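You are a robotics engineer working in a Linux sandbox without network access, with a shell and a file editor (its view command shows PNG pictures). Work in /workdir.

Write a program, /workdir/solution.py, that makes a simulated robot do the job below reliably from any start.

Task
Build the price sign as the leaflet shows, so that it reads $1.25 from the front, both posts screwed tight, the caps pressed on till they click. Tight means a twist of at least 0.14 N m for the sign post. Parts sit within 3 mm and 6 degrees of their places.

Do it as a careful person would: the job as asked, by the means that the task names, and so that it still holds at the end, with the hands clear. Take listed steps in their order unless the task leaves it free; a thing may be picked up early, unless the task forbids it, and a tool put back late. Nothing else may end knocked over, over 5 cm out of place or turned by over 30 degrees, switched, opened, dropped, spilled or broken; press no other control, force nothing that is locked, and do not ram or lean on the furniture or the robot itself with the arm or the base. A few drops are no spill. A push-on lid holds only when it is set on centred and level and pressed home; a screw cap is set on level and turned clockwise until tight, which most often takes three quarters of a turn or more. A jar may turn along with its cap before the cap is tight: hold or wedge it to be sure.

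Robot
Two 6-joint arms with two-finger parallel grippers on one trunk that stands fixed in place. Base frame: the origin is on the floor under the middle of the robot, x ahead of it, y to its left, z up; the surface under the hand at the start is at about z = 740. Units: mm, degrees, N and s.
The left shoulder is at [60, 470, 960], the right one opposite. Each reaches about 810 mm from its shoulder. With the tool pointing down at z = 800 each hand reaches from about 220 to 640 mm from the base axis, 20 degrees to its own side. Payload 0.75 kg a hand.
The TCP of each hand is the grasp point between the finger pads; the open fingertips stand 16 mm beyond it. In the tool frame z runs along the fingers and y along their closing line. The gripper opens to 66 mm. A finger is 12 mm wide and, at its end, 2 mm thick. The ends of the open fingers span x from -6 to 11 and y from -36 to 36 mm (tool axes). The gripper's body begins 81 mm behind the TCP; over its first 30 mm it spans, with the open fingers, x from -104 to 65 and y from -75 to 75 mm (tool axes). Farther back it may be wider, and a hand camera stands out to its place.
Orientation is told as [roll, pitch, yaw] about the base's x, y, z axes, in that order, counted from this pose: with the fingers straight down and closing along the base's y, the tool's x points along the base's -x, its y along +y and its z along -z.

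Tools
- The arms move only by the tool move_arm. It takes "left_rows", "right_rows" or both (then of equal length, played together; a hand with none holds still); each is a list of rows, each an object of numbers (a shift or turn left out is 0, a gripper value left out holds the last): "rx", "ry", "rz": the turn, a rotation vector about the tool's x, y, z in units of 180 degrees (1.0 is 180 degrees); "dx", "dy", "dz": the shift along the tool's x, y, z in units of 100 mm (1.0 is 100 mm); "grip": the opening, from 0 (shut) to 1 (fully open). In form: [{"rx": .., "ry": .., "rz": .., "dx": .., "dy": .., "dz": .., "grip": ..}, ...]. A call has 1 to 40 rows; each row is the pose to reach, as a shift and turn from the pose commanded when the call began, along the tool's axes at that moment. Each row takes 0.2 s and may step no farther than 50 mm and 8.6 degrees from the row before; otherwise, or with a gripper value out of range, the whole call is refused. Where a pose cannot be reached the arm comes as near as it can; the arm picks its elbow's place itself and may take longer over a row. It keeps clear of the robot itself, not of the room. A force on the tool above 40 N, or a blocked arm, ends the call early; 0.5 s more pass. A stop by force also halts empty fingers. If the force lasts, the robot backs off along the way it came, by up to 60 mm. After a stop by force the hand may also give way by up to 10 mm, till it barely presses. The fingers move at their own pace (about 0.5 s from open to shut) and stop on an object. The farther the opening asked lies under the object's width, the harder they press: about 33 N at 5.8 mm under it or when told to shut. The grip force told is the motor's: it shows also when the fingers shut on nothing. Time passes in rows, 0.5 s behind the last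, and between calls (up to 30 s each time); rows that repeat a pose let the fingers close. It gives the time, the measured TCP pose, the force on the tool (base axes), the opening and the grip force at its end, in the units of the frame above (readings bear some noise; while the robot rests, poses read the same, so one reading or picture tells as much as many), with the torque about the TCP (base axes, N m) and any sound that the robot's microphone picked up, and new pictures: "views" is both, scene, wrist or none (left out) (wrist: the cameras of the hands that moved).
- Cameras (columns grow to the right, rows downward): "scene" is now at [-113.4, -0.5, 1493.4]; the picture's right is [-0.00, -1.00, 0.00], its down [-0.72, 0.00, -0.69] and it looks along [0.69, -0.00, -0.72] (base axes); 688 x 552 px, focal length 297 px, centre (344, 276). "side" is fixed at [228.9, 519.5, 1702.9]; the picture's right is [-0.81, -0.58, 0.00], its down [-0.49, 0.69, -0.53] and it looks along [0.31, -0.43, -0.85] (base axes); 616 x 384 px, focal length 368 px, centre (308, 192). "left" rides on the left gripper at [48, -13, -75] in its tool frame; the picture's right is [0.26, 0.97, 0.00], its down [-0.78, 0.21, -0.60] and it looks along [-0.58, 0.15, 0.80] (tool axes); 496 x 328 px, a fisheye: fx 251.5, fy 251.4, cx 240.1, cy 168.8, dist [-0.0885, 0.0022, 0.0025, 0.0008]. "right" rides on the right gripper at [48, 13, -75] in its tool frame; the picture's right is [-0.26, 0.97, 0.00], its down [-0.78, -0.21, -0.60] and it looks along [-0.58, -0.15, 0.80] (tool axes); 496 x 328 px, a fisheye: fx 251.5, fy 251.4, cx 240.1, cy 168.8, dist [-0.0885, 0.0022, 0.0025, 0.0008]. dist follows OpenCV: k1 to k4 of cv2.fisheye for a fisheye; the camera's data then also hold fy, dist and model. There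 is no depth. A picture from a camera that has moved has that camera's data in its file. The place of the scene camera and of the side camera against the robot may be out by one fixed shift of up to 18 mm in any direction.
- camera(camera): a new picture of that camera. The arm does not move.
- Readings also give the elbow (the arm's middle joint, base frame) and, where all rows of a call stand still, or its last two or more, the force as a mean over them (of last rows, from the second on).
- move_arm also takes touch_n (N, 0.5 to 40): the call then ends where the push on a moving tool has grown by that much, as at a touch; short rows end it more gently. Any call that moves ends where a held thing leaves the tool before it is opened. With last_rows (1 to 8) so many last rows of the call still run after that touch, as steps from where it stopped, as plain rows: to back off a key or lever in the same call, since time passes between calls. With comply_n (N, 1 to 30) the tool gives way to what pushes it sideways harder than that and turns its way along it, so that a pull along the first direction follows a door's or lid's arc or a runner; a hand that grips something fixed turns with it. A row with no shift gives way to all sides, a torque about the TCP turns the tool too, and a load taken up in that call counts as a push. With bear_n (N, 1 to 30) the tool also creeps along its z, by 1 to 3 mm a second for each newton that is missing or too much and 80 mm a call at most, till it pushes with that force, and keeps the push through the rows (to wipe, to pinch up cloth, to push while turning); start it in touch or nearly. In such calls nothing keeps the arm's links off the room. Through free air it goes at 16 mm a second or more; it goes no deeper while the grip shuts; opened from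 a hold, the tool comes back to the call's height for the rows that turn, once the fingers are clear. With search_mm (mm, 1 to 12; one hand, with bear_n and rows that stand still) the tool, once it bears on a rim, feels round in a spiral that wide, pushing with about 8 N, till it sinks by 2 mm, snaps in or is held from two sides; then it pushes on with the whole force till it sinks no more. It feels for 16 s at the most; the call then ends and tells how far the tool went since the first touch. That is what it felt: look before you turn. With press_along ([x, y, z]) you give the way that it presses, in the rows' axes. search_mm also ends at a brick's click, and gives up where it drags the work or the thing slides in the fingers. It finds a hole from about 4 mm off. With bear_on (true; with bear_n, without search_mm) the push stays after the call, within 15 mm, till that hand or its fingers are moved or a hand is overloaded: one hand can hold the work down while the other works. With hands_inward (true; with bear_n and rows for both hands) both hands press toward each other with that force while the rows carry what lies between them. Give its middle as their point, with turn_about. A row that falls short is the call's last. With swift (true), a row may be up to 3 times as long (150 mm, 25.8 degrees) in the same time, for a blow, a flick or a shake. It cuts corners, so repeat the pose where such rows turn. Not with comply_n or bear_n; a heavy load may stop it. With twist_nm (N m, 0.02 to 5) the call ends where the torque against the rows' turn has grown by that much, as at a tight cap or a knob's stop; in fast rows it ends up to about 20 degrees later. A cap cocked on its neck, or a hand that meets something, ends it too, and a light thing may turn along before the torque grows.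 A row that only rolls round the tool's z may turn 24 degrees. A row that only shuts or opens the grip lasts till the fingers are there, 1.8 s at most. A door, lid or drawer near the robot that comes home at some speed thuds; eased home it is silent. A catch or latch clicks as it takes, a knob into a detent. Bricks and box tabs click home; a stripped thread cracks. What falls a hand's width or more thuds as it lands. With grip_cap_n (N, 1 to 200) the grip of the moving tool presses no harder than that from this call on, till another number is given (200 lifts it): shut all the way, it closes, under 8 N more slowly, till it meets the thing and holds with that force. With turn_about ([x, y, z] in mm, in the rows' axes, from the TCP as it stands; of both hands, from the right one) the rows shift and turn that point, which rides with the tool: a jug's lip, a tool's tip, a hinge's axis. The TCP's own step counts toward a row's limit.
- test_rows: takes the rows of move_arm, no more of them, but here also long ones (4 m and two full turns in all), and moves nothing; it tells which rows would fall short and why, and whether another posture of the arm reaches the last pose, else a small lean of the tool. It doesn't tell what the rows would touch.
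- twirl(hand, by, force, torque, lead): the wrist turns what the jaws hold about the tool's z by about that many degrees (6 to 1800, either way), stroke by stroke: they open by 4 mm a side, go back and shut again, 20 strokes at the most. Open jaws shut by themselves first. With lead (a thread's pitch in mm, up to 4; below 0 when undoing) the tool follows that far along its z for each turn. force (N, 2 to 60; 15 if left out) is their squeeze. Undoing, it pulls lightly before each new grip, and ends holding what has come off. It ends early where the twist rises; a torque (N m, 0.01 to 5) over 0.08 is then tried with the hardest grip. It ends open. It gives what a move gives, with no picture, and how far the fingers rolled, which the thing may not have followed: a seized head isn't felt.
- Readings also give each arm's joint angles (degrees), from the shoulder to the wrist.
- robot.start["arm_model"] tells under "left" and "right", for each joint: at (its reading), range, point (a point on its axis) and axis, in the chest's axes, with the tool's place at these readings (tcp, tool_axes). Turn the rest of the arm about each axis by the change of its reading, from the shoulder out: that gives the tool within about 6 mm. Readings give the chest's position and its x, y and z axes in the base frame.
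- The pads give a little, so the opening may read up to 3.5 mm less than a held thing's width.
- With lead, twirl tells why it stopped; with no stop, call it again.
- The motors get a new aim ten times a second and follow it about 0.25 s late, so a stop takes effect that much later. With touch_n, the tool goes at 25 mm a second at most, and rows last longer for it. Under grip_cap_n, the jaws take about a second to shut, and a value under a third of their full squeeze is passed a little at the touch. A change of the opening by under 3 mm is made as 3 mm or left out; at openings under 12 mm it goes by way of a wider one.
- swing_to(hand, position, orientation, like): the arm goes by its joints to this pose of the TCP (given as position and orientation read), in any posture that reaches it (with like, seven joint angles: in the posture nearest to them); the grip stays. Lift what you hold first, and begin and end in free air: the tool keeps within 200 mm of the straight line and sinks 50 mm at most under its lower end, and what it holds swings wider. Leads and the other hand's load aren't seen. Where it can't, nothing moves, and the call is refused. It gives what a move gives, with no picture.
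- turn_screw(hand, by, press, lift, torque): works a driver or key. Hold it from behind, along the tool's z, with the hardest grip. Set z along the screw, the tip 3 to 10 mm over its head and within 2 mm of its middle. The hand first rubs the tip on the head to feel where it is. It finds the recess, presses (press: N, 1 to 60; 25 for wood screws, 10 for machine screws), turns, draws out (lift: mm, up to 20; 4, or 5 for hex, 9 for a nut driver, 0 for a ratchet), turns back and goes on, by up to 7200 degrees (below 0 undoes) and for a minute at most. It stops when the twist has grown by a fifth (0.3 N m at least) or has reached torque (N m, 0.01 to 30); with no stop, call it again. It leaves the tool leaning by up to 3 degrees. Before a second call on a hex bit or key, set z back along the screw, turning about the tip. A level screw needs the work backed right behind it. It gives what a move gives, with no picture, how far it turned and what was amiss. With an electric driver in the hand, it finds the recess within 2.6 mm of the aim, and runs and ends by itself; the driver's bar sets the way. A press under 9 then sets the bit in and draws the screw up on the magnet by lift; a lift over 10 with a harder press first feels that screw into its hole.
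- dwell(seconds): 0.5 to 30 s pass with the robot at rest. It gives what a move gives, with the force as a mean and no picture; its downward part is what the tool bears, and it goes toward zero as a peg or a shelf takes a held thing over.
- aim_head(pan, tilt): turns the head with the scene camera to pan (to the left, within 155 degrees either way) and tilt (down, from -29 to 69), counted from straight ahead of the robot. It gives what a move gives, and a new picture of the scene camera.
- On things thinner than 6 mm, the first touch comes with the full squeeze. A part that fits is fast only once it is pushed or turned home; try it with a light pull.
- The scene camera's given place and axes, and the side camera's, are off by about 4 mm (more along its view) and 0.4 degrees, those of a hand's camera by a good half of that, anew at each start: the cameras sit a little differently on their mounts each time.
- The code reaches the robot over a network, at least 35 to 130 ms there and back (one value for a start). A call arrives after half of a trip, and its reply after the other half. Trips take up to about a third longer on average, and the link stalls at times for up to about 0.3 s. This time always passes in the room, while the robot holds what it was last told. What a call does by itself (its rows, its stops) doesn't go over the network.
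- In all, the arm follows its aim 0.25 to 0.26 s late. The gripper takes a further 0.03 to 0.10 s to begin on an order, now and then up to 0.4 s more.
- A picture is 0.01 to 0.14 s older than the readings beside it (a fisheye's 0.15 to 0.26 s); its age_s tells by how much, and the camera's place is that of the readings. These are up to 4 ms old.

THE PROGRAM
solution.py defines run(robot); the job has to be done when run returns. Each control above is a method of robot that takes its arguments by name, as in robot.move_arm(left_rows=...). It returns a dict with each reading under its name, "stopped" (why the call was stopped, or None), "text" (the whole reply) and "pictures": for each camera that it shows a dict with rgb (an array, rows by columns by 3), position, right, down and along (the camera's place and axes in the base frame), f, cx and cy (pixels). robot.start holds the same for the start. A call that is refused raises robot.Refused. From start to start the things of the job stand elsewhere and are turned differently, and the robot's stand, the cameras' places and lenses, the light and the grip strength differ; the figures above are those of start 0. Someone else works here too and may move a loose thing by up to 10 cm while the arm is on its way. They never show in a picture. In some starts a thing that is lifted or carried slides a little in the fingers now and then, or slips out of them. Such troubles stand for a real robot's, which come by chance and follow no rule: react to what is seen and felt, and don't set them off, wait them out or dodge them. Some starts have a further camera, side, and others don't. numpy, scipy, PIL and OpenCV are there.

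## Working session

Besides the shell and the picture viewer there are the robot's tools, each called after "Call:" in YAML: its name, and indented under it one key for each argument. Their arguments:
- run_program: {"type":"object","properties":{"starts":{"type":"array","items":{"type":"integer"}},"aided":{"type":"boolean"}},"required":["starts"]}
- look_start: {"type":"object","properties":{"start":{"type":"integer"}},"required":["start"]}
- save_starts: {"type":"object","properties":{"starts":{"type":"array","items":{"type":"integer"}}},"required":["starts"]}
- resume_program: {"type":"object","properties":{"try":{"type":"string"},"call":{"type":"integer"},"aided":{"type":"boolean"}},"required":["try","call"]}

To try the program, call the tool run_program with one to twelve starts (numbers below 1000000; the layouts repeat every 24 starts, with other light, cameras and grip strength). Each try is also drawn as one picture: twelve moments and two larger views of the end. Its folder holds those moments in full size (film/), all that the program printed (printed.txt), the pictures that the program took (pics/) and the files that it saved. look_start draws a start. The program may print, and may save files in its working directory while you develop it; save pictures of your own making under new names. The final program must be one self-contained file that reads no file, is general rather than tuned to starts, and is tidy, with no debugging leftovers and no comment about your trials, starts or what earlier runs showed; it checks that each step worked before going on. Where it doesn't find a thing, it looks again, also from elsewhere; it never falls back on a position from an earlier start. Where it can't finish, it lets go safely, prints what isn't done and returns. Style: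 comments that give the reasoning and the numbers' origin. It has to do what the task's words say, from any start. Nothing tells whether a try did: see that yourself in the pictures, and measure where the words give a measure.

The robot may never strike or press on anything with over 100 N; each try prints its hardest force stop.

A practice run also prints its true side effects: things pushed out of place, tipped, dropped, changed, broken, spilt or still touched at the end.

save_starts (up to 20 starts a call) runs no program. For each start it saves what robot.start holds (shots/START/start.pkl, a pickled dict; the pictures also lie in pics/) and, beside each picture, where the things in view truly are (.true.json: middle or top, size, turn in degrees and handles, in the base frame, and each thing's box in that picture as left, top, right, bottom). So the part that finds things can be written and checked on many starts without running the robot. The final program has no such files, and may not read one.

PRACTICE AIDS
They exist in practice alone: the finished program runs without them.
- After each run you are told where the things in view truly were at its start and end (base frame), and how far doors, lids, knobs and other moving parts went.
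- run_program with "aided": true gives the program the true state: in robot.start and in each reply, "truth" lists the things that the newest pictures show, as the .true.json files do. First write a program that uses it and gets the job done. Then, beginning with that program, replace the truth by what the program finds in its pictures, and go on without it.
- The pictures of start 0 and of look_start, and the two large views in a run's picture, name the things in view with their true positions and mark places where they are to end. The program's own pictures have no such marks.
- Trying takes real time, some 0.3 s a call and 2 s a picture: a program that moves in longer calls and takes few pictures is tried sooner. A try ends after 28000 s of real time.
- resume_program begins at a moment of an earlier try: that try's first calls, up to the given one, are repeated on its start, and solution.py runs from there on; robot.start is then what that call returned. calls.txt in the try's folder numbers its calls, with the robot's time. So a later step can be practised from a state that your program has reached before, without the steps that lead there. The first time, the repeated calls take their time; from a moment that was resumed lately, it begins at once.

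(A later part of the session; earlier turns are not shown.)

Call:
run_program:
  starts: [261,263,264,265,266,267,268,269,270,271,282,283]
  aided: true

```text
start 261: the program ran to its end; ended at 1270 s after 759 calls; force stops 0; side effects: none; picture: runs/043_start261/film.png
truly, at the start (base frame, mm): sign base middle [460.0, 68.0, 755.0], turned -128.0 degrees; tile rail middle [466.0, -277.0, 750.0], turned -94.0 degrees; five tile middle [588.0, -162.0, 780.0], turned -90.0 degrees; dollar tile middle [588.0, -266.0, 780.0], turned -90.0 degrees; point tile middle [588.0, -318.0, 780.0], turned -90.0 degrees; two tile middle [653.0, -188.0, 812.0], turned -90.0 degrees; one tile middle [653.0, -292.0, 812.0], turned -90.0 degrees; grooved rail middle [534.0, -256.0, 751.0], turned -94.0 degrees; red header card middle [660.0, 320.0, 786.0], turned -90.0 degrees; white foot card middle [616.0, 320.0, 767.0], turned -90.0 degrees; sign post middle [444.0, 263.0, 813.0], turned 87.0 degrees; sign post middle [512.0, 345.0, 813.0], turned 72.0 degrees; post cap middle [336.0, 231.0, 751.0], turned 86.0 degrees; post cap middle [392.0, 514.0, 751.0], turned 115.0 degrees; divider middle [513.0, -635.0, 773.0], turned 0.0 degrees; divider middle [513.0, -595.0, 773.0], turned 0.0 degrees
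truly, at the end (base frame, mm): sign base middle [348.0, 131.0, 755.0], turned -27.0 degrees; tile rail middle [351.0, 137.0, 806.0], turned 153.0 degrees; five tile middle [417.0, 103.0, 838.0], turned -27.0 degrees; dollar tile middle [285.0, 171.0, 838.0], turned -27.0 degrees; point tile middle [351.0, 137.0, 838.0], turned -27.0 degrees; two tile middle [380.0, 122.0, 838.0], turned -27.0 degrees; one tile middle [322.0, 152.0, 838.0], turned -27.0 degrees; grooved rail middle [351.0, 138.0, 880.0], turned 153.0 degrees; red header card middle [660.0, 320.0, 786.0], turned -90.0 degrees; white foot card middle [616.0, 320.0, 767.0], turned -90.0 degrees; sign post middle [451.0, 87.0, 829.0], turned -153.0 degrees; sign post middle [252.0, 189.0, 829.0], turned 180.0 degrees; post cap middle [451.0, 87.0, 903.0], turned 89.0 degrees; post cap middle [252.0, 189.0, 903.0], turned 57.0 degrees; divider middle [513.0, -515.0, 773.0], turned 0.0 degrees; divider middle [513.0, -555.0, 773.0], turned 0.0 degrees
t=1270.3

start 263: the program ran to its end; ended at 1227 s after 770 calls; force stops 1, the hardest at 40 N; side effects: none; picture: runs/043_start263/film.png
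truly, at the start (base frame, mm): sign base middle [379.0, 70.0, 755.0], turned -51.0 degrees; tile rail middle [684.0, -351.0, 750.0], turned 7.0 degrees; five tile middle [588.0, -112.0, 780.0], turned -90.0 degrees; dollar tile middle [588.0, -216.0, 780.0], turned -90.0 degrees; point tile middle [588.0, -268.0, 780.0], turned -90.0 degrees; two tile middle [653.0, -138.0, 812.0], turned -90.0 degrees; one tile middle [653.0, -242.0, 812.0], turned -90.0 degrees; grooved rail middle [539.0, -145.0, 751.0], turned 85.0 degrees; red header card middle [660.0, 370.0, 786.0], turned -90.0 degrees; white foot card middle [616.0, 370.0, 767.0], turned -90.0 degrees; sign post middle [483.0, 288.0, 813.0], turned 113.0 degrees; sign post middle [353.0, 301.0, 813.0], turned 59.0 degrees; post cap middle [449.0, 452.0, 751.0], turned 33.0 degrees; post cap middle [577.0, 503.0, 751.0], turned -69.0 degrees; divider middle [513.0, -585.0, 773.0], turned 0.0 degrees; divider middle [513.0, -545.0, 773.0], turned 0.0 degrees
truly, at the end (base frame, mm): sign base middle [327.0, 109.0, 755.0], turned -42.0 degrees; tile rail middle [331.0, 115.0, 806.0], turned 138.0 degrees; five tile middle [386.0, 66.0, 838.0], turned -42.0 degrees; dollar tile middle [276.0, 164.0, 838.0], turned -42.0 degrees; point tile middle [332.0, 115.0, 838.0], turned -42.0 degrees; two tile middle [356.0, 93.0, 838.0], turned -42.0 degrees; one tile middle [306.0, 137.0, 838.0], turned -42.0 degrees; grooved rail middle [332.0, 115.0, 880.0], turned 138.0 degrees; red header card middle [660.0, 370.0, 786.0], turned -90.0 degrees; white foot card middle [616.0, 370.0, 767.0], turned -90.0 degrees; sign post middle [249.0, 189.0, 829.0], turned -119.0 degrees; sign post middle [415.0, 40.0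, 829.0], turned -165.0 degrees; post cap middle [415.0, 40.0, 903.0], turned -133.0 degrees; post cap middle [249.0, 189.0, 903.0], turned -142.0 degrees; divider middle [513.0, -465.0, 773.0], turned 0.0 degrees; divider middle [513.0, -505.0, 773.0], turned 0.0 degrees
t=1226.8 bringing the grooved rail within reach: the grooved rail is not where it was; bringing the grooved rail within reach: the grooved rail has slipped out; the grooved rail: the grooved rail is not where it was

start 264: the program ran to its end; ended at 1280 s after 758 calls; force stops 0; side effects: none; picture: runs/043_start264/film.png
truly, at the start (base frame, mm): sign base middle [586.0, 107.0, 755.0], turned -66.0 degrees; tile rail middle [343.0, 66.0, 750.0], turned 88.0 degrees; five tile middle [588.0, -112.0, 780.0], turned -90.0 degrees; dollar tile middle [588.0, -216.0, 780.0], turned -90.0 degrees; point tile middle [588.0, -268.0, 780.0], turned -90.0 degrees; two tile middle [653.0, -138.0, 812.0], turned -90.0 degrees; one tile middle [653.0, -242.0, 812.0], turned -90.0 degrees; grooved rail middle [499.0, -236.0, 751.0], turned -95.0 degrees; red header card middle [660.0, 370.0, 786.0], turned -90.0 degrees; white foot card middle [616.0, 370.0, 767.0], turned -90.0 degrees; sign post middle [408.0, 303.0, 813.0], turned 87.0 degrees; sign post middle [424.0, 236.0, 813.0], turned 82.0 degrees; post cap middle [432.0, 460.0, 751.0], turned 56.0 degrees; post cap middle [532.0, 443.0, 751.0], turned -45.0 degrees; three tile middle [588.0, -164.0, 780.0], turned -90.0 degrees
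truly, at the end (base frame, mm): sign base middle [356.0, 132.0, 755.0], turned -19.0 degrees; tile rail middle [358.0, 138.0, 806.0], turned 161.0 degrees; five tile middle [428.0, 113.0, 838.0], turned -20.0 degrees; dollar tile middle [289.0, 162.0, 838.0], turned -19.0 degrees; point tile middle [358.0, 138.0, 838.0], turned -18.0 degrees; two tile middle [389.0, 127.0, 838.0], turned -19.0 degrees; one tile middle [327.0, 149.0, 838.0], turned -19.0 degrees; grooved rail middle [359.0, 139.0, 880.0], turned -19.0 degrees; red header card middle [660.0, 370.0, 786.0], turned -90.0 degrees; white foot card middle [616.0, 370.0, 767.0], turned -90.0 degrees; sign post middle [253.0, 176.0, 829.0], turned -141.0 degrees; sign post middle [465.0, 102.0, 829.0], turned 110.0 degrees; post cap middle [465.0, 102.0, 903.0], turned 97.0 degrees; post cap middle [253.0, 176.0, 903.0], turned -95.0 degrees; divider middle [513.0, -465.0, 773.0], turned 0.0 degrees; divider middle [513.0, -505.0, 773.0], turned 0.0 degrees
t=1279.8

start 265: the program ran to its end; ended at 1384 s after 853 calls; force stops 0; side effects: none; picture: runs/043_start265/film.png
truly, at the start (base frame, mm): sign base middle [616.0, 59.0, 755.0], turned -105.0 degrees; tile rail middle [317.0, -144.0, 750.0], turned 94.0 degrees; five tile middle [588.0, -162.0, 780.0], turned -90.0 degrees; dollar tile middle [588.0, -266.0, 780.0], turned -90.0 degrees; point tile middle [588.0, -318.0, 780.0], turned -90.0 degrees; two tile middle [653.0, -188.0, 812.0], turned -90.0 degrees; one tile middle [653.0, -292.0, 812.0], turned -90.0 degrees; grooved rail middle [432.0, -286.0, 751.0], turned -101.0 degrees; red header card middle [660.0, 320.0, 786.0], turned -90.0 degrees;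 white foot card middle [616.0, 320.0, 767.0], turned -90.0 degrees; sign post middle [493.0, 161.0, 813.0], turned 108.0 degrees; sign post middle [374.0, 307.0, 813.0], turned 69.0 degrees; post cap middle [406.0, 364.0, 751.0], turned 60.0 degrees; post cap middle [468.0, 394.0, 751.0], turned 18.0 degrees; divider middle [513.0, -635.0, 773.0], turned 0.0 degrees; slotted shelf base middle [565.0, -810.0, 748.0], turned -90.0 degrees
truly, at the end (base frame, mm): sign base middle [346.0, 133.0, 755.0], turned -30.0 degrees; tile rail middle [349.0, 140.0, 806.0], turned -30.0 degrees; five tile middle [413.0, 103.0, 838.0], turned -30.0 degrees; dollar tile middle [284.0, 176.0, 838.0], turned -30.0 degrees; point tile middle [349.0, 140.0, 838.0], turned -30.0 degrees; two tile middle [377.0, 124.0, 838.0], turned -30.0 degrees; one tile middle [320.0, 156.0, 838.0], turned -29.0 degrees; grooved rail middle [349.0, 140.0, 880.0], turned 150.0 degrees; red header card middle [660.0, 320.0, 786.0], turned -90.0 degrees; white foot card middle [616.0, 320.0, 767.0], turned -90.0 degrees; sign post middle [252.0, 195.0, 829.0], turned -163.0 degrees; sign post middle [447.0, 84.0, 829.0], turned -146.0 degrees; post cap middle [447.0, 84.0, 903.0], turned -59.0 degrees; post cap middle [252.0, 195.0, 903.0], turned -40.0 degrees; divider middle [513.0, -515.0, 773.0], turned 0.0 degrees; divider middle [513.0, -555.0, 773.0], turned 0.0 degrees
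t=1383.7 the grooved rail: the grooved rail is not where it was

start 266: the program ran to its end; ended at 1319 s after 884 calls; force stops 0; side effects: none; picture: runs/043_start266/film.png
truly, at the start (base frame, mm): sign base middle [494.0, 33.0, 755.0], turned 108.0 degrees; tile rail middle [512.0, -294.0, 750.0], turned 79.0 degrees; five tile middle [588.0, -162.0, 780.0], turned -90.0 degrees; dollar tile middle [588.0, -266.0, 780.0], turned -90.0 degrees; point tile middle [588.0, -318.0, 780.0], turned -90.0 degrees; two tile middle [653.0, -188.0, 812.0], turned -90.0 degrees; one tile middle [653.0, -292.0, 812.0], turned -90.0 degrees; grooved rail middle [320.0, -207.0, 751.0], turned -64.0 degrees; red header card middle [660.0, 320.0, 786.0], turned -90.0 degrees; white foot card middle [616.0, 320.0, 767.0], turned -90.0 degrees; sign post middle [379.0, 220.0, 813.0], turned 115.0 degrees; sign post middle [520.0, 215.0, 813.0], turned 78.0 degrees; post cap middle [509.0, 312.0, 751.0], turned -102.0 degrees; post cap middle [499.0, 412.0, 751.0], turned 70.0 degrees; divider middle [513.0, -635.0, 773.0], turned 0.0 degrees; divider middle [513.0, -595.0, 773.0], turned 0.0 degrees
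truly, at the end (base frame, mm): sign base middle [354.0, 129.0, 755.0], turned -15.0 degrees; tile rail middle [355.0, 136.0, 806.0], turned -15.0 degrees; five tile middle [427.0, 116.0, 838.0], turned -15.0 degrees; dollar tile middle [284.0, 155.0, 838.0], turned -15.0 degrees; point tile middle [355.0, 136.0, 838.0], turned -14.0 degrees; two tile middle [387.0, 127.0, 838.0], turned -16.0 degrees; one tile middle [323.0, 144.0, 838.0], turned -15.0 degrees; grooved rail middle [356.0, 136.0, 880.0], turned 165.0 degrees; red header card middle [660.0, 320.0, 786.0], turned -90.0 degrees; white foot card middle [616.0, 320.0, 767.0], turned -90.0 degrees; sign post middle [464.0, 107.0, 829.0], turned -111.0 degrees; sign post middle [248.0, 166.0, 829.0], turned -152.0 degrees; post cap middle [464.0, 107.0, 903.0], turned -27.0 degrees; post cap middle [248.0, 166.0, 903.0], turned 24.0 degrees; divider middle [513.0, -515.0, 773.0], turned 0.0 degrees; divider middle [513.0, -555.0, 773.0], turned 0.0 degrees
t=1318.7

start 267: the program ran to its end; ended at 1208 s after 805 calls; force stops 0; side effects: none; picture: runs/043_start267/film.png
truly, at the start (base frame, mm): sign base middle [571.0, 64.0, 755.0], turned 73.0 degrees; tile rail middle [338.0, -89.0, 750.0], turned 103.0 degrees; five tile middle [588.0, -162.0, 780.0], turned -90.0 degrees; dollar tile middle [588.0, -266.0, 780.0], turned -90.0 degrees; point tile middle [588.0, -318.0, 780.0], turned -90.0 degrees; two tile middle [653.0, -188.0, 812.0], turned -90.0 degrees; one tile middle [653.0, -292.0, 812.0], turned -90.0 degrees; grooved rail middle [435.0, -165.0, 751.0], turned -88.0 degrees; red header card middle [660.0, 320.0, 786.0], turned -90.0 degrees; white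 foot card middle [616.0, 320.0, 767.0], turned -90.0 degrees; sign post middle [580.0, 288.0, 813.0], turned 58.0 degrees; sign post middle [577.0, 350.0, 813.0], turned 68.0 degrees; post cap middle [466.0, 349.0, 751.0], turned -140.0 degrees; post cap middle [542.0, 495.0, 751.0], turned 93.0 degrees; three tile middle [588.0, -214.0, 780.0], turned -90.0 degrees
truly, at the end (base frame, mm): sign base middle [358.0, 127.0, 755.0], turned -26.0 degrees; tile rail middle [360.0, 133.0, 806.0], turned 154.0 degrees; five tile middle [426.0, 101.0, 838.0], turned -25.0 degrees; dollar tile middle [293.0, 165.0, 838.0], turned -26.0 degrees; point tile middle [360.0, 133.0, 838.0], turned -25.0 degrees; two tile middle [389.0, 119.0, 838.0], turned -26.0 degrees; one tile middle [330.0, 148.0, 838.0], turned -25.0 degrees; grooved rail middle [361.0, 134.0, 880.0], turned 154.0 degrees; red header card middle [660.0, 320.0, 786.0], turned -90.0 degrees; white foot card middle [616.0, 320.0, 767.0], turned -90.0 degrees; sign post middle [462.0, 85.0, 829.0], turned 119.0 degrees; sign post middle [260.0, 182.0, 829.0], turned 172.0 degrees; post cap middle [462.0, 85.0, 903.0], turned 72.0 degrees; post cap middle [260.0, 182.0, 903.0], turned 39.0 degrees; divider middle [513.0, -515.0, 773.0], turned 0.0 degrees; divider middle [513.0, -555.0, 773.0], turned 0.0 degrees
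t=1207.9 the tile rail: the cap is not where it was

start 268: the program ran to its end; ended at 1280 s after 794 calls; force stops 0; side effects: none; picture: runs/043_start268/film.png
truly, at the start (base frame, mm): sign base middle [579.0, 113.0, 755.0], turned -13.0 degrees; tile rail middle [381.0, 118.0, 750.0], turned 97.0 degrees; five tile middle [588.0, -162.0, 780.0], turned -90.0 degrees; dollar tile middle [588.0, -266.0, 780.0], turned -90.0 degrees; point tile middle [588.0, -318.0, 780.0], turned -90.0 degrees; two tile middle [653.0, -188.0, 812.0], turned -90.0 degrees; one tile middle [653.0, -292.0, 812.0], turned -90.0 degrees; grooved rail middle [367.0, -316.0, 751.0], turned -122.0 degrees; red header card middle [660.0, 320.0, 786.0], turned -90.0 degrees; white foot card middle [616.0, 320.0, 767.0], turned -90.0 degrees; sign post middle [521.0, 245.0, 813.0], turned 110.0 degrees; sign post middle [468.0, 251.0, 813.0], turned 111.0 degrees; post cap middle [526.0, 291.0, 751.0], turned 115.0 degrees; post cap middle [519.0, 351.0, 751.0], turned 98.0 degrees; divider middle [513.0, -635.0, 773.0], turned 0.0 degrees; divider middle [513.0, -595.0, 773.0], turned 0.0 degrees
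truly, at the end (base frame, mm): sign base middle [355.0, 126.0, 755.0], turned -22.0 degrees; tile rail middle [358.0, 133.0, 806.0], turned 158.0 degrees; five tile middle [426.0, 104.0, 838.0], turned -23.0 degrees; dollar tile middle [289.0, 160.0, 838.0], turned -22.0 degrees; point tile middle [357.0, 132.0, 838.0], turned -22.0 degrees; two tile middle [388.0, 120.0, 838.0], turned -22.0 degrees; one tile middle [327.0, 145.0, 838.0], turned -22.0 degrees; grooved rail middle [358.0, 133.0, 880.0], turned 158.0 degrees; red header card middle [660.0, 320.0, 786.0], turned -90.0 degrees; white foot card middle [616.0, 320.0, 767.0], turned -90.0 degrees; sign post middle [255.0, 176.0, 829.0], turned -121.0 degrees; sign post middle [462.0, 90.0, 829.0], turned 74.0 degrees; post cap middle [462.0, 90.0, 903.0], turned -174.0 degrees; post cap middle [255.0, 176.0, 903.0], turned 47.0 degrees; divider middle [513.0, -515.0, 773.0], turned 0.0 degrees; divider middle [513.0, -555.0, 773.0], turned 0.0 degrees
t=1279.9

start 269: the program ran to its end; ended at 1278 s after 825 calls; force stops 0; side effects: none; picture: runs/043_start269/film.png
truly, at the start (base frame, mm): sign base middle [355.0, 120.0, 755.0], turned 75.0 degrees; tile rail middle [473.0, -226.0, 750.0], turned -96.0 degrees; five tile middle [588.0, -162.0, 780.0], turned -90.0 degrees; dollar tile middle [588.0, -266.0, 780.0], turned -90.0 degrees; point tile middle [588.0, -318.0, 780.0], turned -90.0 degrees; two tile middle [653.0, -188.0, 812.0], turned -90.0 degrees; one tile middle [653.0, -292.0, 812.0], turned -90.0 degrees; grooved rail middle [355.0, -161.0, 751.0], turned -58.0 degrees; red header card middle [660.0, 320.0, 786.0], turned -90.0 degrees; white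 foot card middle [616.0, 320.0, 767.0], turned -90.0 degrees; sign post middle [508.0, 223.0, 813.0], turned 93.0 degrees; sign post middle [382.0, 321.0, 813.0], turned 122.0 degrees; post cap middle [449.0, 378.0, 751.0], turned -173.0 degrees; post cap middle [558.0, 441.0, 751.0], turned 121.0 degrees; three tile middle [588.0, -214.0, 780.0], turned -90.0 degrees; seven tile middle [653.0, -240.0, 812.0], turned -90.0 degrees
truly, at the end (base frame, mm): sign base middle [344.0, 107.0, 755.0], turned -18.0 degrees; tile rail middle [346.0, 115.0, 806.0], turned -18.0 degrees; five tile middle [416.0, 91.0, 838.0], turned -18.0 degrees; dollar tile middle [275.0, 138.0, 838.0], turned -18.0 degrees; point tile middle [346.0, 114.0, 838.0], turned -18.0 degrees; two tile middle [376.0, 104.0, 838.0], turned -18.0 degrees; one tile middle [314.0, 125.0, 838.0], turned -18.0 degrees; grooved rail middle [346.0, 115.0, 880.0], turned -18.0 degrees; red header card middle [660.0, 320.0, 786.0], turned -90.0 degrees; white foot card middle [616.0, 320.0, 767.0], turned -90.0 degrees; sign post middle [453.0, 79.0, 829.0], turned -120.0 degrees; sign post middle [240.0, 150.0, 829.0], turned -108.0 degrees; post cap middle [453.0, 79.0, 903.0], turned 77.0 degrees; post cap middle [240.0, 150.0, 903.0], turned 72.0 degrees; divider middle [513.0, -515.0, 773.0], turned 0.0 degrees; divider middle [513.0, -555.0, 773.0], turned 0.0 degrees
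t=1277.3

start 270: the program ran to its end; ended at 1339 s after 831 calls; force stops 0; side effects: none; picture: runs/043_start270/film.png
truly, at the start (base frame, mm): sign base middle [402.0, 177.0, 755.0], turned -27.0 degrees; tile rail middle [374.0, -11.0, 750.0], turned -9.0 degrees; five tile middle [588.0, -62.0, 780.0], turned -90.0 degrees; dollar tile middle [588.0, -166.0, 780.0], turned -90.0 degrees; point tile middle [588.0, -218.0, 780.0], turned -90.0 degrees; two tile middle [653.0, -88.0, 812.0], turned -90.0 degrees; one tile middle [653.0, -192.0, 812.0], turned -90.0 degrees; grooved rail middle [636.0, 136.0, 751.0], turned -88.0 degrees; red header card middle [660.0, 420.0, 786.0], turned -90.0 degrees; white foot card middle [616.0, 420.0, 767.0], turned -90.0 degrees; sign post middle [558.0, 341.0, 813.0], turned 103.0 degrees; sign post middle [460.0, 410.0, 813.0], turned 124.0 degrees; post cap middle [360.0, 371.0, 751.0], turned 77.0 degrees; post cap middle [482.0, 539.0, 751.0], turned 49.0 degrees; divider middle [513.0, -535.0, 773.0], turned 0.0 degrees; divider middle [513.0, -495.0, 773.0], turned 0.0 degrees
truly, at the end (base frame, mm): sign base middle [342.0, 111.0, 755.0], turned -27.0 degrees; tile rail middle [345.0, 117.0, 806.0], turned -27.0 degrees; five tile middle [411.0, 84.0, 838.0], turned -26.0 degrees; dollar tile middle [279.0, 150.0, 838.0], turned -26.0 degrees; point tile middle [344.0, 117.0, 838.0], turned -26.0 degrees; two tile middle [374.0, 103.0, 838.0], turned -26.0 degrees; one tile middle [315.0, 132.0, 838.0], turned -26.0 degrees; grooved rail middle [345.0, 118.0, 880.0], turned 153.0 degrees; red header card middle [660.0, 420.0, 786.0], turned -90.0 degrees; white foot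 card middle [616.0, 420.0, 767.0], turned -90.0 degrees; sign post middle [445.0, 68.0, 829.0], turned -141.0 degrees; sign post middle [245.0, 168.0, 829.0], turned -132.0 degrees; post cap middle [445.0, 68.0, 903.0], turned -41.0 degrees; post cap middle [245.0, 168.0, 903.0], turned -7.0 degrees; divider middle [513.0, -415.0, 773.0], turned 0.0 degrees; divider middle [513.0, -455.0, 773.0], turned 0.0 degrees
t=1339.3 the grooved rail: the grooved rail is not where it was; the grooved rail: the grooved rail is not where it was; the grooved rail: the grooved rail is not where it was; the grooved rail: the grooved rail is not where it was

start 271: the program ran to its end; ended at 1249 s after 780 calls; force stops 0; side effects: none; picture: runs/043_start271/film.png
truly, at the start (base frame, mm): sign base middle [482.0, 86.0, 755.0], turned 41.0 degrees; tile rail middle [495.0, -221.0, 750.0], turned -73.0 degrees; five tile middle [588.0, -162.0, 780.0], turned -90.0 degrees; dollar tile middle [588.0, -266.0, 780.0], turned -90.0 degrees; point tile middle [588.0, -318.0, 780.0], turned -90.0 degrees; two tile middle [653.0, -188.0, 812.0], turned -90.0 degrees; one tile middle [653.0, -292.0, 812.0], turned -90.0 degrees; grooved rail middle [352.0, -173.0, 751.0], turned 110.0 degrees; red header card middle [660.0, 320.0, 786.0], turned -90.0 degrees; white foot card middle [616.0, 320.0, 767.0], turned -90.0 degrees; sign post middle [555.0, 256.0, 813.0], turned 82.0 degrees; sign post middle [491.0, 286.0, 813.0], turned 61.0 degrees; post cap middle [552.0, 401.0, 751.0], turned -69.0 degrees; post cap middle [530.0, 462.0, 751.0], turned 153.0 degrees; three tile middle [588.0, -214.0, 780.0], turned -90.0 degrees
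truly, at the end (base frame, mm): sign base middle [356.0, 120.0, 755.0], turned -17.0 degrees; tile rail middle [358.0, 126.0, 806.0], turned -17.0 degrees; five tile middle [429.0, 104.0, 838.0], turned -17.0 degrees; dollar tile middle [287.0, 148.0, 838.0], turned -17.0 degrees; point tile middle [357.0, 126.0, 838.0], turned -16.0 degrees; two tile middle [389.0, 117.0, 838.0], turned -17.0 degrees; one tile middle [326.0, 136.0, 838.0], turned -17.0 degrees; grooved rail middle [358.0, 127.0, 880.0], turned 163.0 degrees; red header card middle [660.0, 320.0, 786.0], turned -90.0 degrees; white foot card middle [616.0, 320.0, 767.0], turned -90.0 degrees; sign post middle [251.0, 160.0, 829.0], turned -150.0 degrees; sign post middle [465.0, 94.0, 829.0], turned -150.0 degrees; post cap middle [465.0, 94.0, 903.0], turned -58.0 degrees; post cap middle [251.0, 160.0, 903.0], turned 106.0 degrees; divider middle [513.0, -515.0, 773.0], turned 0.0 degrees; divider middle [513.0, -555.0, 773.0], turned 0.0 degrees
t=1249.0 the grooved rail: the grooved rail is not where it was

start 282: the program ran to its end; ended at 1622 s after 1025 calls; force stops 0; side effects: none; picture: runs/043_start282/film.png
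truly, at the start (base frame, mm): sign base middle [592.0, 65.0, 755.0], turned 113.0 degrees; tile rail middle [485.0, -279.0, 750.0], turned -76.0 degrees; five tile middle [588.0, -162.0, 780.0], turned -90.0 degrees; dollar tile middle [588.0, -266.0, 780.0], turned -90.0 degrees; point tile middle [588.0, -318.0, 780.0], turned -90.0 degrees; two tile middle [653.0, -188.0, 812.0], turned -90.0 degrees; one tile middle [653.0, -292.0, 812.0], turned -90.0 degrees; grooved rail middle [346.0, -134.0, 751.0], turned -106.0 degrees; red header card middle [660.0, 320.0, 786.0], turned -90.0 degrees; white foot card middle [616.0, 320.0, 767.0], turned -90.0 degrees; sign post middle [404.0, 183.0, 813.0], turned 123.0 degrees; sign post middle [417.0, 272.0, 813.0], turned 119.0 degrees; post cap middle [451.0, 353.0, 751.0], turned 106.0 degrees; post cap middle [394.0, 483.0, 751.0], turned -130.0 degrees; divider middle [513.0, -635.0, 773.0], turned 0.0 degrees; slotted shelf base middle [565.0, -810.0, 748.0], turned -90.0 degrees
truly, at the end (base frame, mm): sign base middle [347.0, 113.0, 755.0], turned -14.0 degrees; tile rail middle [349.0, 120.0, 806.0], turned 166.0 degrees; five tile middle [421.0, 102.0, 838.0], turned -14.0 degrees; dollar tile middle [277.0, 137.0, 838.0], turned -14.0 degrees; point tile middle [348.0, 120.0, 838.0], turned -14.0 degrees; two tile middle [380.0, 112.0, 838.0], turned -14.0 degrees; one tile middle [316.0, 128.0, 838.0], turned -14.0 degrees; grooved rail middle [349.0, 121.0, 880.0], turned 166.0 degrees; red header card middle [660.0, 320.0, 786.0], turned -90.0 degrees; white foot card middle [616.0, 320.0, 767.0], turned -90.0 degrees; sign post middle [458.0, 93.0, 829.0], turned -62.0 degrees; sign post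 middle [241.0, 148.0, 829.0], turned -114.0 degrees; post cap middle [458.0, 93.0, 903.0], turned 2.0 degrees; post cap middle [240.0, 148.0, 903.0], turned 158.0 degrees; divider middle [513.0, -515.0, 773.0], turned 0.0 degrees; divider middle [513.0, -555.0, 773.0], turned 0.0 degrees
t=1622.4

start 283: the program ran to its end; ended at 1249 s after 801 calls; force stops 0; side effects: none; picture: runs/043_start283/film.png
truly, at the start (base frame, mm): sign base middle [423.0, 99.0, 755.0], turned 164.0 degrees; tile rail middle [585.0, -61.0, 750.0], turned -8.0 degrees; five tile middle [588.0, -162.0, 780.0], turned -90.0 degrees; dollar tile middle [588.0, -266.0, 780.0], turned -90.0 degrees; point tile middle [588.0, -318.0, 780.0], turned -90.0 degrees; two tile middle [653.0, -188.0, 812.0], turned -90.0 degrees; one tile middle [653.0, -292.0, 812.0], turned -90.0 degrees; grooved rail middle [408.0, -171.0, 751.0], turned -91.0 degrees; red header card middle [660.0, 320.0, 786.0], turned -90.0 degrees; white foot card middle [616.0, 320.0, 767.0], turned -90.0 degrees; sign post middle [389.0, 253.0, 813.0], turned 80.0 degrees; sign post middle [380.0, 313.0, 813.0], turned 114.0 degrees; post cap middle [575.0, 319.0, 751.0], turned 66.0 degrees; post cap middle [600.0, 494.0, 751.0], turned 10.0 degrees; divider middle [513.0, -635.0, 773.0], turned 0.0 degrees; divider middle [513.0, -595.0, 773.0], turned 0.0 degrees
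truly, at the end (base frame, mm): sign base middle [356.0, 128.0, 755.0], turned -31.0 degrees; tile rail middle [359.0, 134.0, 806.0], turned 149.0 degrees; five tile middle [422.0, 96.0, 838.0], turned -31.0 degrees; dollar tile middle [295.0, 172.0, 838.0], turned -31.0 degrees; point tile middle [359.0, 134.0, 838.0], turned -31.0 degrees; two tile middle [387.0, 117.0, 838.0], turned -31.0 degrees; one tile middle [330.0, 151.0, 838.0], turned -30.0 degrees; grooved rail middle [360.0, 135.0, 880.0], turned 149.0 degrees; red header card middle [660.0, 320.0, 786.0], turned -90.0 degrees; white foot card middle [616.0, 320.0, 767.0], turned -90.0 degrees; sign post middle [456.0, 77.0, 829.0], turned 108.0 degrees; sign post middle [263.0, 192.0, 829.0], turned -110.0 degrees; post cap middle [456.0, 77.0, 903.0], turned 125.0 degrees; post cap middle [263.0, 192.0, 903.0], turned -17.0 degrees; divider middle [513.0, -515.0, 773.0], turned 0.0 degrees; divider middle [513.0, -555.0, 773.0], turned 0.0 degrees
t=1248.7
```

```bash
cd /workdir && cp bak/final040.py solution.py && for d in runs/043_*; do echo "== $d"; grep '^!!\|^FAILED\|^NEAR done\|^NEAR none\|>take.* cap \|>take.* grooved\|Traceback' $d/log.txt | sed 's/ est .*//; s/ @ .*//' | cut -c1-130; done
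```

```text
== runs/043_start261
NEAR done [-34.33 68.53 -0.72 0.01 -0.06 -150.33]
== runs/043_start263
NEAR done [10.33 77.59 -1.08 -0.15 0.05 90.24]
!! #335 t=565.6 bringing the grooved rail within reach: the grooved rail is not where it was
!! #379 t=638.1 bringing the grooved rail within reach: the grooved rail has slipped out
NEAR done [38.86 -72.13 0.16 -0.14 -0.51 -179.42]
!! #601 t=975.0 the grooved rail: the grooved rail is not where it was
== runs/043_start264
NEAR done [-8.20 75.91 -0.73 -0.05 -0.03 -90.14]
NEAR done [16.89 -73.48 -0.31 -0.21 0.18 0.20]
== runs/043_start265
NEAR done [-28.83 72.85 -1.29 -0.14 0.27 119.35]
NEAR done [30.22 -72.95 0.45 -0.38 0.22 0.25]
!! #679 t=1106.2 the grooved rail: the grooved rail is not where it was
== runs/043_start266
NEAR done [-7.15 76.25 -0.75 -0.05 -0.07 -59.34]
== runs/043_start267
!! #342 t=556.5 the tile rail: the cap is not where it was
NEAR done [-43.38 70.30 -0.96 -0.05 -0.08 -89.69]
NEAR done [20.05 -71.01 -0.17 -0.25 0.12 0.31]
== runs/043_start268
NEAR done [35.79 76.96 -0.99 -0.20 0.08 119.95]
== runs/043_start269
NEAR done [37.63 64.76 -0.89 -0.12 0.01 -60.04]
NEAR done [25.12 -72.49 -0.51 0.07 0.20 179.60]
== runs/043_start270
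NEAR done [-3.34 74.90 -1.03 -0.09 0.08 120.20]
NEAR done [31.43 -74.10 -0.45 -0.16 0.02 -0.13]
!! #596 t=939.4 the grooved rail: the grooved rail is not where it was
!! #611 t=972.2 the grooved rail: the grooved rail is not where it was
!! #626 t=1004.3 the grooved rail: the grooved rail is not where it was
!! #641 t=1037.7 the grooved rail: the grooved rail is not where it was
== runs/043_start271
NEAR done [13.19 70.42 -1.06 -0.03 0.01 -90.16]
NEAR done [18.63 -73.57 -0.41 0.01 -0.40 -179.70]
!! #619 t=1016.5 the grooved rail: the grooved rail is not where it was
== runs/043_start282
NEAR done [54.56 67.74 -0.78 -0.01 -0.02 -60.06]
NEAR none grooved rail
== runs/043_start283
NEAR done [-13.48 70.33 -0.87 -0.27 -0.17 -89.88]
```

```bash
cd /workdir; for d in runs/043_*; do echo "$d: $(grep '>take' $d/log.txt | grep -i 'cap' | sed 's/.*(//; s/est.*//' | tr -d "'" | tr -s ' ' | sed 's/array(//' | cut -c1-45 | tr '\n' '|')"; done; echo; grep -n '^!!\|>take\|>set_down\|^==' runs/043_start270/log.txt | sed -n '/the grooved rail #/,/right cap/p' | cut -c1-260; echo; grep -n -i 'force' runs/043_start263/log.txt | cut -c1-200 | head -5;  grep -n -i 'stop' runs/043_start263/calls.txt | grep -v -i 'torque' | cut -c1-200 | head
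```

```text
runs/043_start261: [0., 0., 7.]), 240, 0, |[ 0., 0., 12.]), 60, 45, |[0., 0., 7.]), 330, 0, |[0., 0., 7.]), 0, 0, |
runs/043_start263: [0., 0., 7.]), 0, 0, |[ 0. , 0. , 10.33]), 180, 30, |[0., 0., 7.]), 120, 0, |[0., 0., 7.]), 30, 0, |
runs/043_start264: [0., 0., 7.]), 0, 0, |[ 0. , 0. , 10.33]), 0, 30, |[0., 0., 7.]), 300, 0, |[0., 0., 7.]), 0, 0, |
runs/043_start265: [0., 0., 7.]), 330, 0, |[ 0. , 0. , 10.33]), 150, 30, |[0., 0., 7.]), 90, 0, |[0., 0., 7.]), 0, 0, |
runs/043_start266: [0., 0., 7.]), 330, 0, |[ 0. , 0. , 10.33]), 330, 30, |[0., 0., 7.]), 240, 0, |[0., 0., 7.]), 0, 0, |
runs/043_start267: [0., 0., 7.]), 330, 0, |[0., 0., 7.]), 0, 0, |[ 0., 0., 12.]), 0, 45, |[0., 0., 7.]), 90, 0, |[0., 0., 7.]), 0, 0, |
runs/043_start268: [0., 0., 7.]), 330, 0, |[ 0. , 0. , 10.33]), 150, 30, |[0., 0., 7.]), 240, 0, |[0., 0., 7.]), 0, 0, |
runs/043_start269: [0., 0., 7.]), 330, 0, |[ 0., 0., 12.]), 330, 45, |[0., 0., 7.]), 60, 0, |[0., 0., 7.]), 0, 0, |
runs/043_start270: [0., 0., 7.]), 330, 0, |[ 0. , 0. , 10.33]), 150, 30, |[0., 0., 7.]), 90, 0, |[0., 0., 7.]), 0, 0, |
runs/043_start271: [0., 0., 7.]), 0, 0, |[ 0. , 0. , 10.33]), 0, 30, |[0., 0., 7.]), 300, 0, |[0., 0., 7.]), 0, 0, |
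runs/043_start282: [0., 0., 7.]), 330, 0, |[ 0. , 0. , 10.33]), 330, 30, |[0., 0., 7.]), 60, 0, |[0., 0., 7.]), 0, 0, |
runs/043_start283: [0., 0., 7.]), 0, 15, |[ 0., 0., 12.]), 0, 45, |[0., 0., 7.]), 270, 0, |[0., 0., 7.]), 0, 0, |

388:== the grooved rail #592 t=928.0 cpu=182
389: >take #592 t=928.0 ('right', 'grooved rail', array([-80.  ,   0.  ,  13.59]), 180, 0, 'est [333.5  24.6 751.1] true@592 [337.0, 32.0, 751.0] yaw 153.0 tilt 0')
391:!! #596 t=939.4 the grooved rail: the grooved rail is not where it was @ hang_rail hang_rail fetch_for fetch relocate take close_in confirm
402: >take #607 t=960.0 ('right', 'grooved rail', array([-80.  ,   0.  ,  13.59]), 180, 0, 'est [333.2  24.8 751.2] true@607 [337.0, 32.0, 751.0] yaw 153.0 tilt 0')
404:!! #611 t=972.2 the grooved rail: the grooved rail is not where it was @ hang_rail hang_rail fetch_for fetch relocate take close_in confirm
415: >take #622 t=992.9 ('right', 'grooved rail', array([-80.  ,   0.  ,  13.59]), 180, 0, 'est [332.9  24.8 751.2] true@622 [337.0, 32.0, 751.0] yaw 153.0 tilt 0')
417:!! #626 t=1004.3 the grooved rail: the grooved rail is not where it was @ hang_rail hang_rail fetch_for fetch relocate take close_in confirm
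428: >take #637 t=1025.4 ('right', 'grooved rail', array([-80.  ,   0.  ,  13.59]), 180, 0, 'est [333.2  24.6 751.2] true@637 [337.0, 32.0, 751.0] yaw 153.0 tilt 0')
430:!! #641 t=1037.7 the grooved rail: the grooved rail is not where it was @ hang_rail hang_rail fetch_for fetch relocate take close_in confirm
441: >take #652 t=1060.2 ('right', 'grooved rail', array([80.  ,  0.  , 13.59]), 0, 0, 'est [333.2  24.6 751.2] true@652 [337.0, 32.0, 751.0] yaw 153.0 tilt 0')
447: >set_down #666 t=1081.8 ('right', 'grooved rail', array([320., -40., -45.]))
450: >take #675 t=1093.8 ('left', 'grooved rail', array([ 0.,  0., 11.]), 0, 15, 'est [321.6 -38.2 751.2] true@675 [325.0, -31.0, 751.0] yaw 135.0 tilt 0')
480:== the right cap #718 t=1174.2 cpu=268

274:  #411 t=691.7 move_arm right {} -> p[309.8, 22.5, 761.0] F[-2.0, -2.9, 0.4] T[-0.08, -0.03, 0.03] w36.4 | stopped in row 1 (right hand): the force on the tool passed its limit at 40 N (the readin
```

```bash
cd /workdir && awk '/== the grooved rail #/{p=1} p&&/== the right cap/{exit} p' runs/043_start270/log.txt | head -42 | cut -c1-230; sed -n 110,237p src/h_room.py
```

```text
== the grooved rail #592 t=928.0 cpu=182
 >take #592 t=928.0 ('right', 'grooved rail', array([-80.  ,   0.  ,  13.59]), 180, 0, 'est [333.5  24.6 751.1] true@592 [337.0, 32.0, 751.0] yaw 153.0 tilt 0')
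    look #596 r: base 0.84/305 d1.8, Trail 0.91/109 d0.5, Grail 0.85/185 d0.7, tile 0.92/21 d0.5, pt 0.90/20 d0.6, post 0.61/21 d0.2
!! #596 t=939.4 the grooved rail: the grooved rail is not where it was @ hang_rail hang_rail fetch_for fetch relocate take close_in confirm
 >get_clear #596 t=939.4 [('grooved rail', array([334.,  25., 740.]))]
    look #598 l: Trail 0.82/102 d1.8, tile 0.78/32 d0.2, tile 0.73/37 d0.2, pt 0.77/31 d0.1, cap 0.88/17 d1.3, tile 0.72/44 d0.6, cap 0.75/16 d0.4, post 0.60/42 d0.2
    look #599 r: base 0.86/310 d0.3, Trail 0.91/107 d0.3, tile 0.90/24 d0.2, pt 0.86/21 d0.3, post 0.65/22 d0.1
 <search #599 t=940.9 ('grooved rail', False, '')
 <search #599 t=940.9 ('grooved rail', False, '')
 <search #601 t=950.5 ('grooved rail', True, 'est [334.2  25.2 751.1] true@601 [337.0, 32.0, 751.0] yaw 153.0 tilt 0')
 >peer #601 t=950.5 [334.16  25.16 740.  ]
    look #604 l: base 0.84/579 d1.1, Trail 0.82/196 d0.6, Grail 0.96/192 d1.3, tile 0.87/31 d0.8, tile 0.80/31 d0.6, pt 0.72/21 d0.1, cap 0.84/19 d0.2, post 0.79/46 d0.3, post 0.85/52 d0.2, tile 0.23/38 d0.5, tile 0.52/41 d0.0
 >peer #604 t=957.2 [333.27  24.89 740.03]
    look #607 l: base 0.83/577 d0.9, Trail 0.82/183 d0.3, Grail 0.95/192 d0.2, tile 0.82/26 d0.5, tile 0.71/28 d0.4, pt 0.80/17 d0.0, cap 0.82/17 d0.2, post 0.76/40 d0.1, post 0.81/50 d0.1, tile 0.13/36 d0.3, tile 0.49/38 d0.0
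 >take #607 t=960.0 ('right', 'grooved rail', array([-80.  ,   0.  ,  13.59]), 180, 0, 'est [333.2  24.8 751.2] true@607 [337.0, 32.0, 751.0] yaw 153.0 tilt 0')
    look #611 r: base 0.87/358 d0.8, Trail 0.89/131 d0.8, Grail 0.79/184 d1.4, tile 0.93/29 d0.3, pt 0.97/30 d0.6, post 0.70/28 d0.3
!! #611 t=972.2 the grooved rail: the grooved rail is not where it was @ hang_rail hang_rail fetch_for fetch relocate take close_in confirm
 >get_clear #611 t=972.2 [('grooved rail', array([334.,  25., 740.]))]
    look #613 l: Trail 0.82/99 d1.9, tile 0.78/43 d0.6, tile 0.82/27 d0.2, tile 0.76/34 d0.0, pt 0.71/31 d0.1, cap 0.94/17 d0.3, cap 0.94/18 d0.8, post 0.63/38 d0.1
    look #614 r: base 0.87/360 d0.3, Trail 0.88/129 d0.2, tile 0.90/29 d0.1, pt 0.90/31 d0.2, post 0.62/28 d0.2
 <search #614 t=973.9 ('grooved rail', False, '')
 <search #614 t=973.9 ('grooved rail', False, '')
 <search #616 t=983.7 ('grooved rail', True, 'est [333.9  25.  751.1] true@616 [337.0, 32.0, 751.0] yaw 153.0 tilt 0')
 >peer #616 t=983.7 [333.86  24.96 740.  ]
    look #619 l: base 0.82/589 d1.1, Trail 0.87/197 d0.6, Grail 0.96/196 d0.9, tile 0.93/31 d0.3, tile 0.90/29 d0.1, pt 0.88/19 d0.0, cap 0.81/21 d0.1, post 0.74/52 d0.2, tile 0.13/39 d0.4, tile 0.53/39 d0.0, post 0.66/45 d0.2
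 >peer #619 t=989.9 [333.25  24.79 740.03]
    look #622 l: base 0.81/568 d0.3, Trail 0.71/189 d0.4, Grail 0.96/190 d0.2, tile 0.97/30 d0.2, tile 0.91/22 d0.1, pt 0.74/19 d0.0, cap 0.90/20 d0.2, post 0.86/44 d0.2, post 0.76/52 d0.0, tile 0.21/42 d0.4, tile 0.55/38 d0.0
 >take #622 t=992.9 ('right', 'grooved rail', array([-80.  ,   0.  ,  13.59]), 180, 0, 'est [332.9  24.8 751.2] true@622 [337.0, 32.0, 751.0] yaw 153.0 tilt 0')
    look #626 r: base 0.88/316 d0.6, Trail 0.91/117 d0.6, Grail 0.84/180 d1.5, tile 0.95/30 d0.3, pt 0.83/24 d0.1, post 0.65/19 d0.2
!! #626 t=1004.3 the grooved rail: the grooved rail is not where it was @ hang_rail hang_rail fetch_for fetch relocate take close_in confirm
 >get_clear #626 t=1004.3 [('grooved rail', array([334.,  24., 740.]))]
    look #628 l: Trail 0.76/102 d1.7, tile 0.75/43 d0.4, tile 0.73/29 d0.1, tile 0.74/32 d0.1, cap 0.94/17 d0.2, cap 0.94/17 d0.6, pt 0.66/30 d0.1, post 0.63/42 d0.1
    look #629 r: base 0.89/318 d0.5, Trail 0.91/118 d0.3, tile 0.89/26 d0.2, pt 1.00/23 d0.0, post 0.80/19 d0.1
 <search #629 t=1006.0 ('grooved rail', False, '')
 <search #629 t=1006.0 ('grooved rail', False, '')
 <search #631 t=1016.3 ('grooved rail', True, 'est [333.7  24.9 751.1] true@631 [337.0, 32.0, 751.0] yaw 153.0 tilt 0')
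 >peer #631 t=1016.3 [333.68  24.86 740.  ]
    look #634 l: base 0.82/585 d1.5, Trail 0.85/185 d0.3, Grail 0.97/196 d0.9, tile 0.98/30 d0.3, tile 0.94/26 d0.1, pt 0.71/18 d0.0, cap 0.74/19 d0.2, post 0.84/44 d0.3, post 0.78/52 d0.0, tile 0.23/40 d0.3, tile 0.48/41 d0.1
 >peer #634 t=1022.5 [333.03  24.82 740.03]
    look #637 l: base 0.83/583 d0.3, Trail 0.87/186 d0.2, Grail 0.96/196 d0.1, tile 1.00/28 d0.1, tile 0.96/24 d0.0, pt 0.83/19 d0.0, cap 0.75/20 d0.1, post 0.83/51 d0.1, tile 0.11/40 d0.2, tile 0.63/37 d0.0, post 0.61/44 d0.1
 >take #637 t=1025.4 ('right', 'grooved rail', array([-80.  ,   0.  ,  13.59]), 180, 0, 'est [333.2  24.6 751.2] true@637 [337.0, 32.0, 751.0] yaw 153.0 tilt 0')
    look #641 r: base 0.87/321 d0.3, Trail 0.91/114 d0.7, Grail 0.79/181 d1.5, tile 0.89/29 d0.1, pt 0.79/24 d0.3, post 0.86/24 d0.2
        shape = Shape()
        for part in [body] + self.riders(body):
            shape.join(part.shape, gap(body.pose, part.pose)[:3])
        return shape

    def hiders(self, camera, body, whole=False):
        found = [(other.shape, other.pose) for other in self.bodies
                 if not (other is body or other.missing or whole and other.rides_on(body))]
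        for arm in self.arms.values():
            if arm is not camera.parent:
                found += [solid for solid in arm.solids() if solid[0] is not LENS_SOLID]
        return found + FIXTURES[:1]

    def slack(self, body):
        """How far a body may have been displaced unnoticed, as a covariance."""
        if isinstance(body.parent, Arm):  # flat pads let it slide and turn in their plane
            return spread_about(inverse(body.place), sigmas((3, 0.5, 3), (1, 6, 1)) * flushness(body))
        if body.parent is None:
            return on_table(body, 6.0, 3.0)
        return np.diag((sigmas((1.5, 1.0, 2.0), 2.0) if body.play is None else body.play) ** 2)

    def widened(self, match, view, camera, body, hiders, **options):
        """In place of a poor match, a clearly better one that has the body displaced. A held part may also have
        sunk between the pads, as far as its top stands above their ends; only that hand's camera sees this for sure."""
        start = place = body.place
        down = -body.pose[2, :3]
        held = carry(body.parent.pose, (0, 0, FINGERTIP))[2] if camera.parent and body.parent is camera.parent else np.inf
        for sunk in np.arange(0, max(carry(body.pose, body.shape.skin)[:, 2].max() - held, 1), 12):
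            if match.share < 0.68:
                body.place = start @ pose(sunk * down)
                wider = self.belief.match(view, camera, body, hiders, self.slack(body), **options)
                if wider and wider.share > max(0.7, match.share + 0.15) and len(wider.outline.pixels) > 30:
                    match, place = wider, body.place
        body.place = place
        return match

    def study(self, view, camera):
        """Fits all that a picture shows. Gives the matches."""
        back, matches = inverse(camera.pose), {}
        near = [body for body in self.bodies if not body.missing and length((back @ body.pose)[:3, 3]) < NEAR]
        # Large, clear things first: once they have placed the camera, small ones are not mistaken.
        near.sort(key=lambda body: FITTING_ORDER.index(body.kind))
        # One straight edge is easily taken for the next, so things with parts in them are first placed as a whole.
        holders = [body for body in near if body.parent is None and self.riders(body)]
        for body in holders:
            hiders, options = self.hiders(camera, body, True), dict(shape=self.whole(body), trueness=0.7)
            match = self.belief.match(view, camera, body, hiders, **options)
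            if match and len(match.outline.pixels) > 70:
                matches[body] = match = self.widened(match, view, camera, body, hiders, **options)
                if match.share > 0.6:
                    self.belief.accept(match, camera, body)
        for first_round in (True, False):
            for body in list(near):
                hiders = self.hiders(camera, body)
                match = self.belief.match(view, camera, body, hiders)
                if match is None:
                    if not first_round or matches:
                        near.remove(body)
                    continue
                if first_round and (match.share < 0.7 or match.reach > 10 and len(match.outline.pixels) < 70):
                    continue
                if body not in holders:
                    match = self.widened(match, view, camera, body, hiders)
                if match.share >= (SEEN if match.reach <= 10 else 0.6):
                    self.belief.accept(match, camera, body)
                matches.setdefault(body, match)
                near.remove(body)
        return matches

    def calibrate_camera(self, arm):
        """The open fingers show how the camera sits on the hand."""
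        view = View(self.robot.camera(camera=arm.hand)["pictures"][arm.hand])
        fingers = Shape()
        fingers.edges = np.vstack([FINGER_OUTLINE[side].edges + np.eye(14)[1] * side * arm.opening / 2
                                   for side in (-1, 1)])
        hand = self.belief.add(Body("fingers", pose(), arm), np.zeros(6))
        match = self.belief.match(view, arm.camera, hand, [], shape=fingers)
        if match and match.share > SEEN:
            self.belief.accept(match, arm.camera, hand)


NEAR = 480.0  # farther things are too small in a picture to be measured
SEEN = 0.45  # the share of a thing's outline that has to be found; clutter gives up to about 0.35


def flushness(body):
    """A card lies flush with the pads, so it is better known out of their plane than a thick part is."""
    return np.where(sigmas((0, 1, 0), (1, 0, 1)) * body.kind.endswith("card"), 0.25, 1.0)


def on_table(body, shift, angle):
    """The covariance of a thing that may have slid and turned on the table by so many mm and degrees."""
    propped = body.place[2, 3] > TABLE + 3
    rise, tilt = (0.5, 0.5) if not upright(body.place) else (2.0, 1.5) if propped else (0.1, 0.05)
    angle = 0.0 if upright(body.place) and body.kind in ROUND else angle
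    return spread_about(pose(R=body.place[:3, :3].T), sigmas((shift, shift, rise), (tilt, tilt, angle)))


FITTING_ORDER = ["base", "rack", "stand", "header card", "tile rail", "grooved rail", "foot card", "tile",
                 "point tile", "cap", "post"]


def above_table(solids):
    return min(np.min(shape.skin @ T[2, :3]) + T[2, 3] for shape, T in solids) - TABLE


def ladder(hand, q, back, lifts):
    """Ever higher postures: the tool goes back along its fingers, then straight up, drawn in as far as the arm's
    reach requires; from there on the whole arm swings up."""
    T, rungs = forward(hand, q) @ pose((0, 0, -back)), [q]
    inward = unit((SHOULDER[hand] - T[:3, 3] + T[:3, 2] * WRIST_TO_TCP) * (1, 1, 0))
    for by in (0, *lifts) if back else lifts:
        lifted = (joints(hand, shifted(T, by * (UP + share * inward))) for share in (0, 0.25, 0.5))
        rungs += [p for p in lifted if reserve(p) >= min(0, reserve(q)) and np.abs(p - q).max() < 100][:1]
    while len(rungs) < 7 and rungs[-1][1] - 8 > LOWEST[1]:
        rungs.append(rungs[-1] - (0, 8, 0, 0, 0, 0))
    return rungs


def joint_line(corners):
    path = [corners[0]]
    for a, b in zip(corners, corners[1:]):
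        span = np.abs(b - a) @ (9, 9, 7, 2.5, 3.5, 1.8)  # about how many mm the hand's far points move
        if span > 1e-6:
            path += list(np.linspace(a, b, int(span / 22) + 2)[1:])
    return path if len(path) > 1 else path * 2
```

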